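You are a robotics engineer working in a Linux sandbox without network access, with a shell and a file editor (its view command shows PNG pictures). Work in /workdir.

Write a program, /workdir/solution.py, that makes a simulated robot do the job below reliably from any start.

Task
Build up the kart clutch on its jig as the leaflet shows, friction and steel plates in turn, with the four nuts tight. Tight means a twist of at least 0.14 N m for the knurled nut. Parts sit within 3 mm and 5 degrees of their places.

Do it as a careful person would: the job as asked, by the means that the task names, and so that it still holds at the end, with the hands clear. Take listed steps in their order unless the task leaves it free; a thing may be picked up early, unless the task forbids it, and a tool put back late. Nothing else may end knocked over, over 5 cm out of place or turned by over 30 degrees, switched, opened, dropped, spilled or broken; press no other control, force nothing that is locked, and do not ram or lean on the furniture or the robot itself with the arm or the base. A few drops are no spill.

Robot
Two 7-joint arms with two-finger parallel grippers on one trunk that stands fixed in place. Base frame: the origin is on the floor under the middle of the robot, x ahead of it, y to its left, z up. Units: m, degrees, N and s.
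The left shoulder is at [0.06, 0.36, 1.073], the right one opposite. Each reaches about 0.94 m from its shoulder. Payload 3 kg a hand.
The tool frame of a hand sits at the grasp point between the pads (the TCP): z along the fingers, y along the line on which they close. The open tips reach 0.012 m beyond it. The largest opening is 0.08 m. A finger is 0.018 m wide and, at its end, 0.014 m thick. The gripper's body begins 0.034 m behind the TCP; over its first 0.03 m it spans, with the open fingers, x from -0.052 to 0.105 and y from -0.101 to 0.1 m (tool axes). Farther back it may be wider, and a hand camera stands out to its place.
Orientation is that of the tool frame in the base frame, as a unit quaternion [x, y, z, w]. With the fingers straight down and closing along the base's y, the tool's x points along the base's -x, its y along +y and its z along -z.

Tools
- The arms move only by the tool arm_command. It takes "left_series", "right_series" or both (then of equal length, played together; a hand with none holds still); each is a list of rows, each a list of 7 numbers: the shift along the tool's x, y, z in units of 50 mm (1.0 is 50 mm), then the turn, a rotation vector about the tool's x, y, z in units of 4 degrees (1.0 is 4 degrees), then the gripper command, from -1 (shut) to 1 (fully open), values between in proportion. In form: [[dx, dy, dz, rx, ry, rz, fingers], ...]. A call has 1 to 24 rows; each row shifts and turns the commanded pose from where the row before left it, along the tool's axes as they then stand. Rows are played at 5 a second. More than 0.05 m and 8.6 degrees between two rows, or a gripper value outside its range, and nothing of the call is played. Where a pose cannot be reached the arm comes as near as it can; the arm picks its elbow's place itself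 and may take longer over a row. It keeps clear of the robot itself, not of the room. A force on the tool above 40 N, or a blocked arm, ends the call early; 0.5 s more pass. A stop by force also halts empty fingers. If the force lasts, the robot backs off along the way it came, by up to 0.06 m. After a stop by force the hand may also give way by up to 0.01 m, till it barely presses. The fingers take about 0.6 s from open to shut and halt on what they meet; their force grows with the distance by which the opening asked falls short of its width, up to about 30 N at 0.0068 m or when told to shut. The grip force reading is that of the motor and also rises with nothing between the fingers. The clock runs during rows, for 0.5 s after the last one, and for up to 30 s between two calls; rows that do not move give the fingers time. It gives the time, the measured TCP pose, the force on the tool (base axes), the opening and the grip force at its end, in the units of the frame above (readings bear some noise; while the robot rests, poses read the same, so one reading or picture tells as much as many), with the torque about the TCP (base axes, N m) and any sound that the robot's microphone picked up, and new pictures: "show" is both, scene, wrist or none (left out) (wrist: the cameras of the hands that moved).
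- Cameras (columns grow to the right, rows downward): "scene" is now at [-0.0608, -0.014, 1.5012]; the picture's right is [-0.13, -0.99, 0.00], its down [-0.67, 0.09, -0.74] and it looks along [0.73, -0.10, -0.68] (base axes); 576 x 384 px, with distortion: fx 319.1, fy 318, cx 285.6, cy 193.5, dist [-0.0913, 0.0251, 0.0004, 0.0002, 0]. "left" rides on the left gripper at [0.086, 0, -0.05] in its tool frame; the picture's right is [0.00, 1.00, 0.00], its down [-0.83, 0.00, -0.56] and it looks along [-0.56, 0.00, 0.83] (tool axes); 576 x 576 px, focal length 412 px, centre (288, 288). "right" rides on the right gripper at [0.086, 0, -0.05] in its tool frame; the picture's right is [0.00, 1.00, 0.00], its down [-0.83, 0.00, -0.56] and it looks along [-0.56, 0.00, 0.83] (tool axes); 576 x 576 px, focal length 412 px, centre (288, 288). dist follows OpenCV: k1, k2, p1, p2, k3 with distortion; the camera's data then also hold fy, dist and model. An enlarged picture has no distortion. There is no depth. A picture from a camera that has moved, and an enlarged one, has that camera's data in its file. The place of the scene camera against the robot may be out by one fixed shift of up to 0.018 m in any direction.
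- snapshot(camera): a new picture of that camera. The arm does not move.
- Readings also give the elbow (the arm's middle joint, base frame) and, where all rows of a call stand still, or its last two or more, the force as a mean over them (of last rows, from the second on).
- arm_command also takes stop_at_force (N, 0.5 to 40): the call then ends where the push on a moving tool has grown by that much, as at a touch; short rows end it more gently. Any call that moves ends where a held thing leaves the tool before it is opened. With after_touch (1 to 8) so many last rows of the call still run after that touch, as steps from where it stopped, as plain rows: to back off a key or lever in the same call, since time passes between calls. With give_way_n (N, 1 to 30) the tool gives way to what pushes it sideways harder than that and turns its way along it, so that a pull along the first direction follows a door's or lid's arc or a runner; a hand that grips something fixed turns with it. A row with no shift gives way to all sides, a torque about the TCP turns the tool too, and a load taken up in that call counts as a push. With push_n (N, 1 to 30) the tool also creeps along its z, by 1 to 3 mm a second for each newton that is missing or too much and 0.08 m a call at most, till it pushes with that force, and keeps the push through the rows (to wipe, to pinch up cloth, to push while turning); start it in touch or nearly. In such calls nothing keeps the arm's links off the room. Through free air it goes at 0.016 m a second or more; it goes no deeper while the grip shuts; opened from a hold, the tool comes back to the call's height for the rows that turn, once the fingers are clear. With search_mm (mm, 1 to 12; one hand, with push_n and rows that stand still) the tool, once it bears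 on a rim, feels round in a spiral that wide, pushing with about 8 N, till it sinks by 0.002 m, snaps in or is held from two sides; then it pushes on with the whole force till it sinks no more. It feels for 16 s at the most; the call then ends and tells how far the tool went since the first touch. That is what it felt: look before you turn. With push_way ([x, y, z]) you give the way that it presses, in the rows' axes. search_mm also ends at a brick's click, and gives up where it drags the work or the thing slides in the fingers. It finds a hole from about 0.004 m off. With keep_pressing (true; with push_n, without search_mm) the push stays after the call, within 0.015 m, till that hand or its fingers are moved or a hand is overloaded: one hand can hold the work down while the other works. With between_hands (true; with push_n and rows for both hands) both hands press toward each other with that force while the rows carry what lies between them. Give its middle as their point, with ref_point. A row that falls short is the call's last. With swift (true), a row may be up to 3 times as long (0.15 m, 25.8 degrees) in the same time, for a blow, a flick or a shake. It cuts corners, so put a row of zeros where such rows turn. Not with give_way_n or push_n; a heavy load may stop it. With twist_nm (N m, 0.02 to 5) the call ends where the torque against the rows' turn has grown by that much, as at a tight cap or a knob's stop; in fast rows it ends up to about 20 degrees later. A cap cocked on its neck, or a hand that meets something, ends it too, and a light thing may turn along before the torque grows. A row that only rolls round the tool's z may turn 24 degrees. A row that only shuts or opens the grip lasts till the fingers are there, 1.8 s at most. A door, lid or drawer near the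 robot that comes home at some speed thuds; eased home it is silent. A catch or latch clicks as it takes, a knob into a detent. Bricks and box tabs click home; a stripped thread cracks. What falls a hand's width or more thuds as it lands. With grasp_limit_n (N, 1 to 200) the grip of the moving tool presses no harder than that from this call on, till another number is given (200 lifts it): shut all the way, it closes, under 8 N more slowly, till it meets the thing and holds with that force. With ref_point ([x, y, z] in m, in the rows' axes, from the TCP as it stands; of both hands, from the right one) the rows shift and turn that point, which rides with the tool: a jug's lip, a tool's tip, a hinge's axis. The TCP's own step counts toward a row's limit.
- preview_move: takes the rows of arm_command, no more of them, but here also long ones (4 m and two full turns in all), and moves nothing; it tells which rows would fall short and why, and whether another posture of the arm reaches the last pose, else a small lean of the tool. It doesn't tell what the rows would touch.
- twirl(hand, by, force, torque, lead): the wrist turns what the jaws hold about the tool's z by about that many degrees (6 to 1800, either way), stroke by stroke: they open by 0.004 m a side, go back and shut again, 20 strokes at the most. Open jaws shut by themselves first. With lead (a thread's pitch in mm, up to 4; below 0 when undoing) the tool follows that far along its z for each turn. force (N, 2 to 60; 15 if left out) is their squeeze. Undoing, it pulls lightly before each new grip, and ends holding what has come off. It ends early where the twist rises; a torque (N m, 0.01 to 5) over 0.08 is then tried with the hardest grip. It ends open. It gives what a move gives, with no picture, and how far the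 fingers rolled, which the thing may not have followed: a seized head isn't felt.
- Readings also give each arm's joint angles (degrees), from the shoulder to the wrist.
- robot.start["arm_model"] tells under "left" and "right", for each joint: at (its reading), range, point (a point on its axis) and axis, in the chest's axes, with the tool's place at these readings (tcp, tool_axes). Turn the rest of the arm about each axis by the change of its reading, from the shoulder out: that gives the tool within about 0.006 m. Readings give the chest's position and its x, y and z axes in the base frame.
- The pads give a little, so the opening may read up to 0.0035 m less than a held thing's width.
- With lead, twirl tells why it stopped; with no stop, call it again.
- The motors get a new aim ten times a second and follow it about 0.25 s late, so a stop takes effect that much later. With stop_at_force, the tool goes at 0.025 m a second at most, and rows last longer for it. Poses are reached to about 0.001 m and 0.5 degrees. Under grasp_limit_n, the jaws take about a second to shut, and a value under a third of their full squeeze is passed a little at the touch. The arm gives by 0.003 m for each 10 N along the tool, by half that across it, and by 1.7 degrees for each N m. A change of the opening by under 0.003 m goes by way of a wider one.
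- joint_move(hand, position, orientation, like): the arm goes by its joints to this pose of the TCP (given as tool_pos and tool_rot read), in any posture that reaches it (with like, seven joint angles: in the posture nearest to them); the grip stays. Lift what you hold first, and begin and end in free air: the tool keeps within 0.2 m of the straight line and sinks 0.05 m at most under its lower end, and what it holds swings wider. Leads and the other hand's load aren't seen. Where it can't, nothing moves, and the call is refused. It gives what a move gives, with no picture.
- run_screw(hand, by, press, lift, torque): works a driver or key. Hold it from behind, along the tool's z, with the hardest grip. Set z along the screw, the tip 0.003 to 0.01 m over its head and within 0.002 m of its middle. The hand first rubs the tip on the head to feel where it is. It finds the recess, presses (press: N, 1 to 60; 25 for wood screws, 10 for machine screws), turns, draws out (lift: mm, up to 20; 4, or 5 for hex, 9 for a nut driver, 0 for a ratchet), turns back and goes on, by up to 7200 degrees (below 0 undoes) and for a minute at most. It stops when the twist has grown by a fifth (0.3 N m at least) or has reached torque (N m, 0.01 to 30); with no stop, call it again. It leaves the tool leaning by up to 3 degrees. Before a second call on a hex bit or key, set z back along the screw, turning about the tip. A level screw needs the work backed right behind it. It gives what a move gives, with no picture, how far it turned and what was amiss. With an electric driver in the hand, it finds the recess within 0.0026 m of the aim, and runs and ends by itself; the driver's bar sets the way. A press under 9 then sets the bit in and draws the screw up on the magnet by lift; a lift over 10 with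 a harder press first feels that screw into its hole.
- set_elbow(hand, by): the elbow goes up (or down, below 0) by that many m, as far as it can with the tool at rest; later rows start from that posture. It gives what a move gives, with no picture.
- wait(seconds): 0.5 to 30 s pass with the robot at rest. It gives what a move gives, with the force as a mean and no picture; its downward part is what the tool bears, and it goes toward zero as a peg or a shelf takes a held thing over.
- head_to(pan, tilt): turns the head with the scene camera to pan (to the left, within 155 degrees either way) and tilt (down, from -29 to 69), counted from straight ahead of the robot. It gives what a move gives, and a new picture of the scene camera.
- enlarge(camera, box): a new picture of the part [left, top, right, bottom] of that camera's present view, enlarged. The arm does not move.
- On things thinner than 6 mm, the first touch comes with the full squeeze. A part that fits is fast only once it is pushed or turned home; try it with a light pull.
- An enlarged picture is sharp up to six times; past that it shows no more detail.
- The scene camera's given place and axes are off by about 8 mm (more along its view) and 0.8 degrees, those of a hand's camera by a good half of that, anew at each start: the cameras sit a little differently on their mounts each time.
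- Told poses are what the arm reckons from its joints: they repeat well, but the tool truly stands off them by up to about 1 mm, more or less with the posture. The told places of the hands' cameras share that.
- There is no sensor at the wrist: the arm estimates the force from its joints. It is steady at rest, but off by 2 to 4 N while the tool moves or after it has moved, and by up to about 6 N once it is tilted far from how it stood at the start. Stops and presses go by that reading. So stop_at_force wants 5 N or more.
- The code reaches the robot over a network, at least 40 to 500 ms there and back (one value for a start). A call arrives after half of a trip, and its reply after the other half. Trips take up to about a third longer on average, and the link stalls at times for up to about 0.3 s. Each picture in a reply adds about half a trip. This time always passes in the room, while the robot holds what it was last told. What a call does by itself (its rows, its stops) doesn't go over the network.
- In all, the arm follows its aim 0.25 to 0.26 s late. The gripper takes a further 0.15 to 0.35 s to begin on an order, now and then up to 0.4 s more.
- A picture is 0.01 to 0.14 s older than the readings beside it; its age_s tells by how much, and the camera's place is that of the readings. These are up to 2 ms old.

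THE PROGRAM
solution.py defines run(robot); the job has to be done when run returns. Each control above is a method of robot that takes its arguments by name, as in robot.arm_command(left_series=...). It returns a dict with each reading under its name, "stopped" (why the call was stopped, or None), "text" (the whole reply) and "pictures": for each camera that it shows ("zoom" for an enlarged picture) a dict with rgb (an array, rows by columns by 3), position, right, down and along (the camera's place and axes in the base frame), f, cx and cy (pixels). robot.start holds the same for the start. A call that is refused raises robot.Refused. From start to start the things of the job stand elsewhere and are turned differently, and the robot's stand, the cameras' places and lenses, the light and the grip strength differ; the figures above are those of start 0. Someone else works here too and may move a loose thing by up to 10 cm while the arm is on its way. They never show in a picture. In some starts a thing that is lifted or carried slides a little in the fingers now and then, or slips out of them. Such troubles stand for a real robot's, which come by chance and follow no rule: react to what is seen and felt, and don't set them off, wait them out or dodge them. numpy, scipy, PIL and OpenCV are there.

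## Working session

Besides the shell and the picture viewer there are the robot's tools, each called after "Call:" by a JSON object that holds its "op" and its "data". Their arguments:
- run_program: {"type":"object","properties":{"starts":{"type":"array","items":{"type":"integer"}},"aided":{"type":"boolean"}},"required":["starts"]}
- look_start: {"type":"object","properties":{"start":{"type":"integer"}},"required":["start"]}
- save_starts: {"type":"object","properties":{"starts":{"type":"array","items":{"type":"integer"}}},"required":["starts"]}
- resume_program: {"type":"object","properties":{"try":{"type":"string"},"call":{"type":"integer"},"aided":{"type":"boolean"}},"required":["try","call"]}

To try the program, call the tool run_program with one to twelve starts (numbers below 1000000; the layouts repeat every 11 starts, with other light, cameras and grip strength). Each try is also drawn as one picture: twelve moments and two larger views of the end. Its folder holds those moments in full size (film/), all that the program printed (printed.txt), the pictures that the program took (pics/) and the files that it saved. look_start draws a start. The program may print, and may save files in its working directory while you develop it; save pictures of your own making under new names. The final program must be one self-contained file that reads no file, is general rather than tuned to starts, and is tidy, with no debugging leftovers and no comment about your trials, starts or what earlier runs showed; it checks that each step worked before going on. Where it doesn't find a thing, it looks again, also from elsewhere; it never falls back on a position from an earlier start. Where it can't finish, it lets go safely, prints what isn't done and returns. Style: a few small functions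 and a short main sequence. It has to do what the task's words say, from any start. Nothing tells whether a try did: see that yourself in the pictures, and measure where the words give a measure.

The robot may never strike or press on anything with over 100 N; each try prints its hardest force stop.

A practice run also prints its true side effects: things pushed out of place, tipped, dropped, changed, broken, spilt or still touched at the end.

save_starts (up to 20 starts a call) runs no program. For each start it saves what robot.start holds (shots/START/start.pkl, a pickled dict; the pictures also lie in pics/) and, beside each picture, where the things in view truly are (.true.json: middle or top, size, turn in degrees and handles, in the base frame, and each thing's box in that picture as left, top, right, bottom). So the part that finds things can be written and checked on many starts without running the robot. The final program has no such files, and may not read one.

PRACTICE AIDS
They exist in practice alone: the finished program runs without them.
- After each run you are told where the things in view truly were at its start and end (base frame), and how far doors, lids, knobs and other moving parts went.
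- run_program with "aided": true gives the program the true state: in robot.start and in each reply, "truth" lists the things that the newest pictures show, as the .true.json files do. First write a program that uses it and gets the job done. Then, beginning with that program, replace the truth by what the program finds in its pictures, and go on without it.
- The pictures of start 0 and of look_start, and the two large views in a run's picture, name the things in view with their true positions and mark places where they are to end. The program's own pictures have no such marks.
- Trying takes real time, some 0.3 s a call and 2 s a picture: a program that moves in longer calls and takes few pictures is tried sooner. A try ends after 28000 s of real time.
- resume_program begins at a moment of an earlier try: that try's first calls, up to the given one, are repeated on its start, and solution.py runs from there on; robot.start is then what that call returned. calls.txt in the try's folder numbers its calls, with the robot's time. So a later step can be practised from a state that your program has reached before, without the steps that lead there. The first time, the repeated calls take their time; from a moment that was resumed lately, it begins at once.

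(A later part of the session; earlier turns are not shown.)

Call:
{"op": "run_program", "data": {"starts": [11,15,17,18,19,20], "aided": true}}

```text
start 11: the program ran to its end; ended at 1059 s after 485 calls; force stops 0; side effects: none; picture: runs/023_start11/film.png
truly, at the start (base frame, m): bronze sleeve middle [0.738, -0.082, 0.749], turned -93.0 degrees; clutch basket middle [0.856, -0.331, 0.763], turned -112.0 degrees; thrust washer middle [0.723, -0.242, 0.75], turned -93.0 degrees; clutch hub middle [0.95, -0.494, 0.77], turned -79.0 degrees; friction plate middle [0.658, 0.036, 0.754], turned -95.0 degrees; steel plate middle [0.688, -0.361, 0.753], turned -80.0 degrees; friction plate middle [0.672, 0.195, 0.754], turned -95.0 degrees; steel plate middle [0.715, -0.519, 0.753], turned -80.0 degrees; friction plate middle [0.83, 0.15, 0.754], turned -78.0 degrees; pusher middle [0.724, -0.129, 0.758], turned -91.0 degrees; release bearing middle [0.717, -0.178, 0.744], turned -101.0 degrees; pressure plate middle [0.862, -0.006, 0.76], turned -78.0 degrees; clutch spring middle [0.667, -0.059, 0.754], turned -96.0 degrees; clutch spring middle [0.68, -0.131, 0.754], turned -96.0 degrees; clutch spring middle [0.655, -0.198, 0.754], turned -80.0 degrees; clutch spring middle [0.656, -0.252, 0.754], turned -100.0 degrees
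truly, at the end (base frame, m): bronze sleeve middle [0.835, -0.17, 0.771], turned -174.0 degrees; clutch basket middle [0.834, -0.17, 0.785], turned -90.0 degrees; clutch hub middle [0.835, -0.17, 0.813], turned 90.0 degrees; friction plate middle [0.834, -0.169, 0.789], turned -90.0 degrees; friction plate middle [0.834, -0.17, 0.794], turned -90.0 degrees; friction plate middle [0.834, -0.17, 0.8], turned -90.0 degrees; pusher middle [0.835, -0.17, 0.803], turned -105.0 degrees; release bearing middle [0.835, -0.17, 0.809], turned -146.0 degrees; pressure plate middle [0.862, -0.006, 0.76], turned -78.0 degrees; clutch spring middle [0.667, -0.059, 0.754], turned -96.0 degrees; clutch spring middle [0.68, -0.131, 0.754], turned -96.0 degrees; clutch spring middle [0.655, -0.198, 0.754], turned -80.0 degrees; clutch spring middle [0.656, -0.252, 0.754], turned -100.0 degrees; knurled nut middle [0.592, -0.105, 0.745], turned -85.0 degrees; knurled nut middle [0.638, -0.13, 0.745], turned -97.0 degrees; knurled nut middle [0.613, -0.186, 0.745], turned -107.0 degrees
Looking again, as the left arm fell short.
Looking again, as the left arm fell short.
Looking again, as the left arm fell short.
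Looking again, as the left arm fell short.
Looking again, as the left arm fell short.
Looking again, as the left arm fell short.
Looking again, as the left arm fell short.
Looking again, as the left arm fell short.
Stopped, as the pressure plate could not be built in. Not done: pressure plate, clutch spring, clutch spring, clutch spring, clutch spring, knurled nut, knurled nut, knurled nut, knurled nut

start 15: the program ran to its end; ended at 570 s after 266 calls; force stops 0; side effects: none; picture: runs/023_start15/film.png
truly, at the start (base frame, m): bronze sleeve middle [0.727, -0.073, 0.749], turned -102.0 degrees; clutch basket middle [0.847, -0.317, 0.763], turned -107.0 degrees; thrust washer middle [0.72, -0.24, 0.75], turned -90.0 degrees; clutch hub middle [0.832, -0.515, 0.77], turned -59.0 degrees; friction plate middle [0.722, 0.057, 0.754], turned -81.0 degrees; steel plate middle [0.664, -0.374, 0.753], turned -87.0 degrees; friction plate middle [0.697, 0.215, 0.754], turned -81.0 degrees; steel plate middle [0.671, -0.534, 0.753], turned -87.0 degrees; friction plate middle [0.881, 0.205, 0.754], turned -91.0 degrees; pusher middle [0.735, -0.133, 0.758], turned -86.0 degrees; release bearing middle [0.713, -0.185, 0.744], turned -92.0 degrees; pressure plate middle [0.879, 0.045, 0.76], turned -91.0 degrees; clutch spring middle [0.677, -0.08, 0.754], turned -81.0 degrees; clutch spring middle [0.671, -0.152, 0.754], turned -67.0 degrees; clutch spring middle [0.651, -0.19, 0.754], turned -80.0 degrees; clutch spring middle [0.658, -0.253, 0.754], turned -82.0 degrees
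truly, at the end (base frame, m): bronze sleeve middle [0.835, -0.17, 0.771], turned -117.0 degrees; clutch basket middle [0.835, -0.17, 0.785], turned -89.0 degrees; clutch hub middle [0.835, -0.17, 0.813], turned 0.0 degrees; friction plate middle [0.835, -0.17, 0.789], turned -90.0 degrees; friction plate middle [0.835, -0.17, 0.794], turned -90.0 degrees; steel plate middle [0.835, -0.17, 0.797], turned -89.0 degrees; friction plate middle [0.881, 0.205, 0.754], turned -91.0 degrees; pusher middle [0.735, -0.133, 0.758], turned -86.0 degrees; release bearing middle [0.713, -0.185, 0.744], turned -92.0 degrees; pressure plate middle [0.879, 0.045, 0.76], turned -91.0 degrees; clutch spring middle [0.677, -0.08, 0.754], turned -81.0 degrees; clutch spring middle [0.671, -0.152, 0.754], turned -67.0 degrees; clutch spring middle [0.651, -0.19, 0.754], turned -80.0 degrees; clutch spring middle [0.658, -0.253, 0.754], turned -82.0 degrees; knurled nut middle [0.59, -0.048, 0.745], turned -98.0 degrees; knurled nut middle [0.611, -0.125, 0.745], turned -79.0 degrees
Stopped, as no friction plate was found. Not done: friction plate, pusher, release bearing, pressure plate, clutch spring, clutch spring, clutch spring, clutch spring, knurled nut, knurled nut, knurled nut, knurled nut

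start 17: the program ran to its end; ended at 1178 s after 601 calls; force stops 0; side effects: none; picture: runs/023_start17/film.png
truly, at the start (base frame, m): bronze sleeve middle [0.749, -0.043, 0.749], turned -124.0 degrees; clutch basket middle [0.864, -0.356, 0.763], turned -72.0 degrees; thrust washer middle [0.735, -0.31, 0.75], turned -95.0 degrees; clutch hub middle [0.839, -0.536, 0.77], turned -98.0 degrees; friction plate middle [0.644, 0.044, 0.754], turned -94.0 degrees; steel plate middle [0.637, -0.357, 0.753], turned -89.0 degrees; friction plate middle [0.655, 0.204, 0.754], turned -94.0 degrees; steel plate middle [0.64, -0.517, 0.753], turned -89.0 degrees; friction plate middle [0.843, 0.177, 0.754], turned -90.0 degrees; pusher middle [0.725, -0.129, 0.758], turned -87.0 degrees; release bearing middle [0.728, -0.238, 0.744], turned -103.0 degrees; pressure plate middle [0.842, 0.017, 0.76], turned -90.0 degrees; clutch spring middle [0.681, -0.087, 0.754], turned -85.0 degrees; clutch spring middle [0.68, -0.133, 0.754], turned -58.0 degrees; clutch spring middle [0.781, -0.091, 0.754], turned -74.0 degrees; clutch spring middle [0.675, -0.247, 0.754], turned -113.0 degrees
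truly, at the end (base frame, m): bronze sleeve middle [0.835, -0.17, 0.771], turned -140.0 degrees; clutch basket middle [0.835, -0.171, 0.785], turned -49.0 degrees; clutch hub middle [0.835, -0.17, 0.813], turned -3.0 degrees; friction plate middle [0.836, -0.171, 0.789], turned -94.0 degrees; friction plate middle [0.835, -0.171, 0.794], turned -139.0 degrees; steel plate middle [0.835, -0.17, 0.797], turned -93.0 degrees; friction plate middle [0.835, -0.171, 0.799], turned -94.0 degrees; pusher middle [0.835, -0.169, 0.803], turned -109.0 degrees; release bearing middle [0.835, -0.169, 0.809], turned -125.0 degrees; pressure plate middle [0.835, -0.169, 0.809], turned -93.0 degrees; clutch spring middle [0.817, -0.15, 0.82], turned -79.0 degrees; clutch spring middle [0.853, -0.19, 0.82], turned -32.0 degrees; clutch spring middle [0.814, -0.188, 0.82], turned -56.0 degrees; clutch spring middle [0.855, -0.152, 0.82], turned -88.0 degrees; knurled nut middle [0.855, -0.152, 0.839], turned -118.0 degrees; knurled nut middle [0.817, -0.15, 0.839], turned -127.0 degrees
The clutch is built up and its four nuts are tight.

start 18: the program ran to its end; ended at 1344 s after 733 calls; force stops 0; side effects: none; picture: runs/023_start18/film.png
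truly, at the start (base frame, m): bronze sleeve middle [0.747, -0.079, 0.749], turned -84.0 degrees; clutch basket middle [0.889, -0.363, 0.763], turned -103.0 degrees; thrust washer middle [0.72, -0.292, 0.75], turned -113.0 degrees; clutch hub middle [0.878, -0.526, 0.77], turned -112.0 degrees; friction plate middle [0.656, 0.051, 0.754], turned -95.0 degrees; steel plate middle [0.66, -0.415, 0.753], turned -67.0 degrees; friction plate middle [0.669, 0.211, 0.754], turned -95.0 degrees; steel plate middle [0.722, -0.563, 0.753], turned -67.0 degrees; friction plate middle [0.827, 0.142, 0.754], turned -84.0 degrees; pusher middle [0.724, -0.141, 0.758], turned -94.0 degrees; release bearing middle [0.747, -0.194, 0.744], turned -57.0 degrees; pressure plate middle [0.844, -0.017, 0.76], turned -84.0 degrees; clutch spring middle [0.679, -0.07, 0.754], turned -75.0 degrees; clutch spring middle [0.675, -0.13, 0.754], turned -70.0 degrees; clutch spring middle [0.663, -0.2, 0.754], turned -89.0 degrees; clutch spring middle [0.667, -0.271, 0.754], turned -109.0 degrees
truly, at the end (base frame, m): bronze sleeve middle [0.835, -0.17, 0.771], turned -67.0 degrees; clutch basket middle [0.835, -0.17, 0.785], turned -48.0 degrees; clutch hub middle [0.835, -0.17, 0.813], turned -92.0 degrees; friction plate middle [0.835, -0.17, 0.789], turned -93.0 degrees; friction plate middle [0.835, -0.17, 0.794], turned -93.0 degrees; friction plate middle [0.835, -0.17, 0.799], turned -93.0 degrees; pusher middle [0.834, -0.171, 0.803], turned -110.0 degrees; release bearing middle [0.834, -0.17, 0.809], turned -58.0 degrees; pressure plate middle [0.835, -0.17, 0.809], turned -93.0 degrees; clutch spring middle [0.853, -0.19, 0.82], turned -60.0 degrees; clutch spring middle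 [0.816, -0.151, 0.82], turned -107.0 degrees; clutch spring middle [0.854, -0.151, 0.82], turned -64.0 degrees; clutch spring middle [0.815, -0.189, 0.82], turned -80.0 degrees; knurled nut middle [0.815, -0.189, 0.839], turned -138.0 degrees; knurled nut middle [0.816, -0.15, 0.839], turned -137.0 degrees; knurled nut middle [0.855, -0.152, 0.839], turned -120.0 degrees
Looking again, as the knurled nut did not go into its place.
Looking again, as the right arm was stopped in row 3 (right hand): the held thing left the tool; the commanded pose is now the measured one.
The clutch is built up and its four nuts are tight.

start 19: the program ran to its end; ended at 1319 s after 603 calls; force stops 0; side effects: none; picture: runs/023_start19/film.png
truly, at the start (base frame, m): bronze sleeve middle [0.722, -0.087, 0.749], turned -82.0 degrees; clutch basket middle [0.835, -0.337, 0.763], turned -108.0 degrees; thrust washer middle [0.718, -0.25, 0.75], turned -95.0 degrees; clutch hub middle [0.832, -0.507, 0.77], turned -64.0 degrees; friction plate middle [0.665, 0.014, 0.754], turned -87.0 degrees; steel plate middle [0.677, -0.424, 0.753], turned -90.0 degrees; friction plate middle [0.657, 0.174, 0.754], turned -87.0 degrees; steel plate middle [0.676, -0.584, 0.753], turned -90.0 degrees; friction plate middle [0.828, 0.167, 0.754], turned -92.0 degrees; pusher middle [0.735, -0.135, 0.758], turned -85.0 degrees; release bearing middle [0.709, -0.183, 0.744], turned -87.0 degrees; pressure plate middle [0.822, 0.007, 0.76], turned -92.0 degrees; clutch spring middle [0.672, -0.107, 0.754], turned -93.0 degrees; clutch spring middle [0.661, -0.15, 0.754], turned -90.0 degrees; clutch spring middle [0.671, -0.208, 0.754], turned -94.0 degrees; clutch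 spring middle [0.7, -0.308, 0.754], turned -104.0 degrees
truly, at the end (base frame, m): bronze sleeve middle [0.835, -0.17, 0.771], turned -150.0 degrees; clutch basket middle [0.835, -0.17, 0.785], turned -93.0 degrees; clutch hub middle [0.835, -0.17, 0.813], turned -3.0 degrees; friction plate middle [0.835, -0.17, 0.789], turned -93.0 degrees; friction plate middle [0.835, -0.17, 0.794], turned -93.0 degrees; friction plate middle [0.835, -0.17, 0.799], turned -93.0 degrees; pusher middle [0.834, -0.17, 0.803], turned -108.0 degrees; release bearing middle [0.834, -0.17, 0.809], turned -104.0 degrees; pressure plate middle [0.835, -0.17, 0.809], turned -93.0 degrees; clutch spring middle [0.814, -0.188, 0.82], turned -63.0 degrees; clutch spring middle [0.852, -0.19, 0.82], turned -76.0 degrees; clutch spring middle [0.854, -0.151, 0.82], turned -77.0 degrees; clutch spring middle [0.816, -0.151, 0.82], turned -74.0 degrees; knurled nut middle [0.815, -0.189, 0.839], turned -170.0 degrees; knurled nut middle [0.816, -0.15, 0.839], turned -89.0 degrees; knurled nut middle [0.853, -0.191, 0.839], turned -71.0 degrees
The clutch is built up and its four nuts are tight.

start 20: the program ran to its end; ended at 1424 s after 676 calls; force stops 0; side effects: none; picture: runs/023_start20/film.png
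truly, at the start (base frame, m): bronze sleeve middle [0.755, -0.089, 0.749], turned -96.0 degrees; clutch basket middle [0.811, -0.394, 0.763], turned -86.0 degrees; thrust washer middle [0.724, -0.258, 0.75], turned -87.0 degrees; clutch hub middle [0.819, -0.534, 0.77], turned -91.0 degrees; friction plate middle [0.67, 0.019, 0.754], turned -88.0 degrees; steel plate middle [0.651, -0.384, 0.753], turned -93.0 degrees; friction plate middle [0.665, 0.179, 0.754], turned -88.0 degrees; steel plate middle [0.643, -0.544, 0.753], turned -93.0 degrees; friction plate middle [0.826, 0.167, 0.754], turned -78.0 degrees; pusher middle [0.725, -0.142, 0.758], turned -90.0 degrees; release bearing middle [0.751, -0.192, 0.744], turned -92.0 degrees; pressure plate middle [0.861, 0.011, 0.76], turned -78.0 degrees; clutch spring middle [0.653, -0.101, 0.754], turned -113.0 degrees; clutch spring middle [0.792, -0.267, 0.754], turned -100.0 degrees; clutch spring middle [0.671, -0.167, 0.754], turned -110.0 degrees; clutch spring middle [0.652, -0.27, 0.754], turned -82.0 degrees
truly, at the end (base frame, m): clutch basket middle [0.836, -0.169, 0.785], turned -93.0 degrees; clutch hub middle [0.835, -0.17, 0.813], turned -2.0 degrees; friction plate middle [0.835, -0.17, 0.789], turned -93.0 degrees; friction plate middle [0.836, -0.17, 0.794], turned -93.0 degrees; friction plate middle [0.836, -0.169, 0.799], turned -93.0 degrees; pusher middle [0.835, -0.17, 0.803], turned -105.0 degrees; release bearing middle [0.835, -0.17, 0.809], turned -96.0 degrees; pressure plate middle [0.834, -0.17, 0.809], turned 178.0 degrees; clutch spring middle [0.816, -0.151, 0.82], turned -171.0 degrees; clutch spring middle [0.815, -0.188, 0.82], turned -86.0 degrees; clutch spring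 middle [0.855, -0.151, 0.82], turned -83.0 degrees; clutch spring middle [0.853, -0.189, 0.82], turned -52.0 degrees; knurled nut middle [0.855, -0.151, 0.839], turned -129.0 degrees; knurled nut middle [0.815, -0.189, 0.839], turned -167.0 degrees; knurled nut middle [0.816, -0.15, 0.839], turned -42.0 degrees; knurled nut middle [0.854, -0.19, 0.839], turned -85.0 degrees
Looking again, as the knurled nut did not go into its place.
The clutch is built up and its four nuts are tight.
```

```bash
cd /workdir; python3 dev/brief.py 023 | cut -c1-260 | grep -v '^    X' | head -120; grep -h felt runs/023*/log.txt; grep -h -E '\] (jig|calibration)' runs/023*/log.txt
```

```text
== 023_start11
<<felt True 739.6 738.82 [-2.1 -0.7  0.2]>> 
240 friction plate l 7 h0.55 [3.23, 0.07, 0.0] gap53.3 i0.51 dz1.14 t0.5 LOW(0.17,0.12,0.52) F0.7
306 pressure plate l -35 TEXT:row 3: joint 1, 2 at its end (1 is at the sho <<the left arm fell short>> s0.33 dz-0.09 t0.2 s0.31 dz-0.23 t0.4 
329 pressure plate l -35 TEXT:row 3: joint 1, 2 at its end (1 is at the sho <<the left arm fell short>> s0.34 dz-0.12 t0.3 s0.32 dz0. t0.4 
351 pressure plate l -35 TEXT:row 3: joint 1 at its end (1 is at the should <<the left arm fell short>> s0.31 dz-0.01 t0.6 s0.31 dz0.03 t0.4 
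374 pressure plate l -35 TEXT:row 3: joint 1, 2 at its end (1 is at the sho <<the left arm fell short>> s0.32 dz-0.06 t0.4 s0.32 dz-0.05 t0.3 
397 pressure plate l -35 TEXT:row 3: joint 1, 2 at its end (1 is at the sho <<the left arm fell short>> s0.32 dz0.03 t0.1 s0.31 dz-0.19 t0.2 
420 pressure plate l -35 TEXT:row 3: joint 1, 2 at its end (1 is at the sho <<the left arm fell short>> s0.36 dz-0.12 t0.3 s0.32 dz-0.01 t0.4 
441 pressure plate l -35 TEXT:row 3: joint 1, 2 at its end (1 is at the sho <<the left arm fell short>> s0.34 dz-0.13 t0.4 s0.32 dz0.13 t0.4 
463 pressure plate l -35 TEXT:row 3: joint 1, 2 at its end (1 is at the sho <<the left arm fell short>> s0.35 dz-0.12 t0.0 s0.33 dz0.03 t0.4 
   Stopped, as the pressure plate could not be built in. Not done: pressure plate, clutch spring, clutch spring, clutch spring, clutch spring, knurled nut, knurled
== 023_start15
<<felt True 740.2 740.18 [ 0.9 -0.9 -1.5]>> 
216 steel plate r 4 h0.81 gap53.3 i0.66 dz-0.2 t0.3 lu LOW(-0.59,0.06,0.22) F0.3 s0.74 dz0.03 t0.2 S19 
   Stopped, as no friction plate was found. Not done: friction plate, pusher, release bearing, pressure plate, clutch spring, clutch spring, clutch spring, clutch 
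== 023_start17
<<felt True 741.0 741.42 [-1.2 -2.8  1.2]>> 
391 nut r 12 h0.56 gap20.3 i0.71 dz-0.2 t0.6 A0.55(-0.17,0.88,-0.03) LOW(0.98,0.1,3.6) F5. i0.70 dz-0.39 t0.6 A0.56(-0.6,0.73,-0.18) LOW(-0.52,0.3,0.57) F1.8 {2257FTT} s0.53 dz0.98 t0.1
556 nut r 0 h0.54 gap20.6 i0.48 dz-0.8 t0.7 A0.59(-0.67,0.46,-0.03) LOW(0.21,0.5,3.) F0.5 i0.49 dz0.06 t0.5 A0.6(-0.51,0.5,0.01) LOW(-0.38,0.03,0.42) F2.3 {2430FTT} s0.61 dz-0.54 t0.6
   The clutch is built up and its four nuts are tight.
== 023_start18
<<felt True 740.3 741.7 [ 0.2 -1.2  0.8]>> 
403 nut r 12 h0.76 gap20.0 i0.84 dz-0.4 t0.4 A0.72(-0.25,-0.4,-0.1) lu LOW(0.48,-0.03,4.42) F-0.5 i0.83 dz-0.1 t0.7 A0.74(0.,-0.26,-0.03) LOW(0.28,0.79,3.99) F5.3 i0.84 dz-0.21 t0.1 A0.77(-0.07,-0.49,-0.07) LOW(-0.31,-0.05,0.73) F1.1 {2351TTT} s0.70 dz1.76 t0.
477 nut r 0 h0.71 gap20.9 i0.70 dz-0.21 t0.9 A0.74(-0.89,0.92,-0.15) LOW(0.15,0.29,4.34) F0.2 i0.72 dz-0.29 t0.4 A0.73(-0.84,0.9,-0.13) LOW(-0.45,0.13,3.74) F1. i0.76 dz0.2 t0.6 A0.76(-0.51,0.8,-0.07) lu lu LOW(0.1,-0.12,3.97) F0.6 i0.75 dz0.06 t0.5 A0.72(-0.6
537 nut r 0 h0.71 gap20.2 i0.66 dz-0.25 t0.9 A0.75(-0.63,0.99,-0.09) LOW(0.24,0.27,5.1) F0.3 i0.70 dz0.08 t0.5 A0.76(-0.59,0.76,-0.08) LOW(0.32,0.14,5.08) F0.1 i0.69 dz-0.07 t0.1 A0.76(-0.31,0.86,-0.03) LOW(0.15,0.2,4.15) F-0.2 i0.68 dz0.05 t0.3 A0.72(-0.46,0.
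594 nut r 0 h0.71 gap20.5 i0.74 dz-0.22 t0.6 A0.75(-0.23,0.63,-0.02) LOW(0.6,0.18,4.17) F1.2 i0.74 dz-0.35 t0.4 A0.7(-0.54,0.58,-0.08) LOW(-0.25,-0.26,0.89) F0.7 {2392TTF} s0.70 dz-1.12 t1.5
   The clutch is built up and its four nuts are tight.
== 023_start19
<<felt True 740.3 741.16 [-0.9 -1.  -0.5]>> 
146 friction plate r 4 h0.66 gap51.7 i0.62 dz1.54 t0.1 LOW(-0.01,-0.08,2.11) F1.2 s0.67 dz0.58 t0.1
378 nut r 12 h0.63 gap21.0 i0.76 dz-0.51 t0.4 A0.68(-0.15,-0.05,-0.05) LOW(-0.09,-0.25,2.39) F5.4 i0.74 dz-0.06 t0.2 A0.71(0.11,0.02,0.02) LOW(0.77,0.39,2.12) F1.8 i0.75 dz-0.65 t0.1 A0.7(0.1,-0.11,-0.) LOW(-0.12,-0.61,0.2) F-0.6 {2286FFF} {2358TTT} s0.64 dz0.
456 nut r 0 h0.64 gap20.5 i0.65 dz-0.22 t0.1 A0.65(-0.26,0.4,0.01) LOW(0.35,0.06,3.3) F-0.1 i0.60 dz0.13 t0.5 A0.65(-0.05,0.11,0.04) LOW(-0.04,-0.09,1.2) F-3.1 {2421TFT} s0.65 dz-0.53 t0.6
499 nut r 10 h0.66 gap20.8 i0.72 dz-0.85 t0.5 A0.63(0.19,0.19,0.09) LOW(0.49,0.22,3.3) F3.2 i0.68 dz-0.19 t0.3 A0.57(0.02,0.36,0.07) LOW(0.17,-0.01,3.34) F1.3 i0.70 dz0.12 t0.8 A0.6(0.06,0.39,0.09) LOW(-0.13,-0.88,0.46) F3.4 {2274TTT} s0.66 dz0.01 t0.6
   The clutch is built up and its four nuts are tight.
== 023_start20
<<felt True 740.1 740.44 [-0.5  0.2 -0.4]>> 
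138 hub r 7 h0.68 gap64.4 i0.60 dz0.59 t0.2 LOW(0.34,-0.15,6.58) F-4. i0.60 dz-0.35 t0.3 LOW(0.2,0.17,-0.38) F-2.6 s0.62 dz-0.16 t0.1
222 friction plate l 0 h0.64 gap51.9 i0.66 dz1.81 t0.3 LOW(0.48,-0.03,1.53) F3.2
385 nut r 12 h0.68 gap20.3 i0.74 dz-0.76 t0.2 A0.79(0.22,-0.26,0.05) LOW(0.37,0.32,5.33) F0.5 i0.80 dz-0.63 t0.4 A0.74(0.04,-0.16,-0.02) LOW(0.33,0.5,4.46) F5.8 i0.80 dz-0.11 t0.7 A0.73(-0.07,-0.03,-0.04) LOW(1.02,0.62,4.3) F3.7 i0.78 dz-0.07 t0.3 A0.73(0.18,-
441 nut r 12 h0.75 gap20.6 i0.81 dz-0.46 t0.6 A0.73(-0.03,-0.01,-0.01) LOW(0.75,0.25,3.98) F4.5 i0.79 dz-0.39 t0.8 A0.69(-0.1,-0.16,-0.05) LOW(-0.07,0.25,0.55) F0.2 {2313TFT} s0.63 dz0.87 t0.2
510 nut r 0 h0.70 gap20.6 i0.65 dz-0.43 t0.9 A0.71(0.06,0.62,0.04) LOW(0.02,-0.07,4.35) F-1.1 i0.69 dz0.33 t0.5 A0.78(0.29,0.5,0.08) LOW(0.09,0.1,4.44) F-0.9 i0.68 dz0.21 t0.2 A0.71(0.,0.51,0.03) LOW(-0.06,-0.05,1.82) F-1. i0.70 dz-0.5 t0.2 A0.7(0.38,-0.3,0.09
   The clutch is built up and its four nuts are tight.
[16 31s w32] felt True 739.6 738.82 [-2.1 -0.7  0.2]
[26 53s w51] felt True 740.2 740.18 [ 0.9 -0.9 -1.5]
[16 29s w28] felt True 741.0 741.42 [-1.2 -2.8  1.2]
[16 28s w30] felt True 740.3 741.7 [ 0.2 -1.2  0.8]
[16 33s w32] felt True 740.3 741.16 [-0.9 -1.  -0.5]
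[16 32s w29] felt True 740.1 740.44 [-0.5  0.2 -0.4]
[17 32s w33] calibration [ 0.3   0.29 11.72] [ 0.19 -0.03  0.04] [ 775.65 -169.15  750.09] 0.09 [0.09 0.17 0.08 0.19 0.12]
[21 38s w39] jig [ 834.63 -169.11  739.47] 0.09 0.68 [ 834.65 -169.05  739.59]
[27 54s w52] calibration [-7.19  0.11  4.97] [0.01 0.12 0.29] [ 775.96 -169.8   750.7 ] -0.04 [0.08 0.05 0.06 0.06 0.05 0.07 0.11 0.06]
[31 61s w59] jig [ 834.9  -169.97  740.27] -0.04 0.76 [ 834.96 -169.84  740.2 ]
[17 30s w29] calibration [-0.3   2.99 -8.46] [ 0.03 -0.14  0.56] [ 777.16 -170.33  751.5 ] -0.09 [0.12 0.15 0.05 0.12 0.06]
[21 36s w35] jig [ 835.72 -170.49  740.91] -0.09 0.52 [ 836.16 -170.43  741.  ]
[17 29s w31] calibration [  0.59   3.52 -10.34] [ 0.59 -0.37  0.16] [ 776.08 -170.8   750.81] 0.02 [0.18 0.09 0.08 0.1  0.11]
[21 35s w37] jig [ 834.97 -170.89  740.44] 0.02 0.73 [ 835.08 -170.78  740.31]
[17 35s w33] calibration [-1.3   1.72  6.22] [0.44 0.12 0.42] [ 775.6  -169.94  750.81] -0.01 [0.06 0.09 0.06 0.09 0.11]
[21 42s w40] jig [ 834.51 -170.07  740.41] -0.01 0.69 [ 834.6  -169.95  740.31]
[17 33s w30] calibration [-1.13  4.23 -5.68] [ 0.46 -0.04  0.4 ] [ 776.57 -170.1   750.6 ] -0.06 [0.09 0.04 0.08 0.14 0.07]
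[21 40s w37] jig [ 835.72 -170.07  739.82] -0.05 0.75 [ 835.57 -170.16  740.1 ]
```

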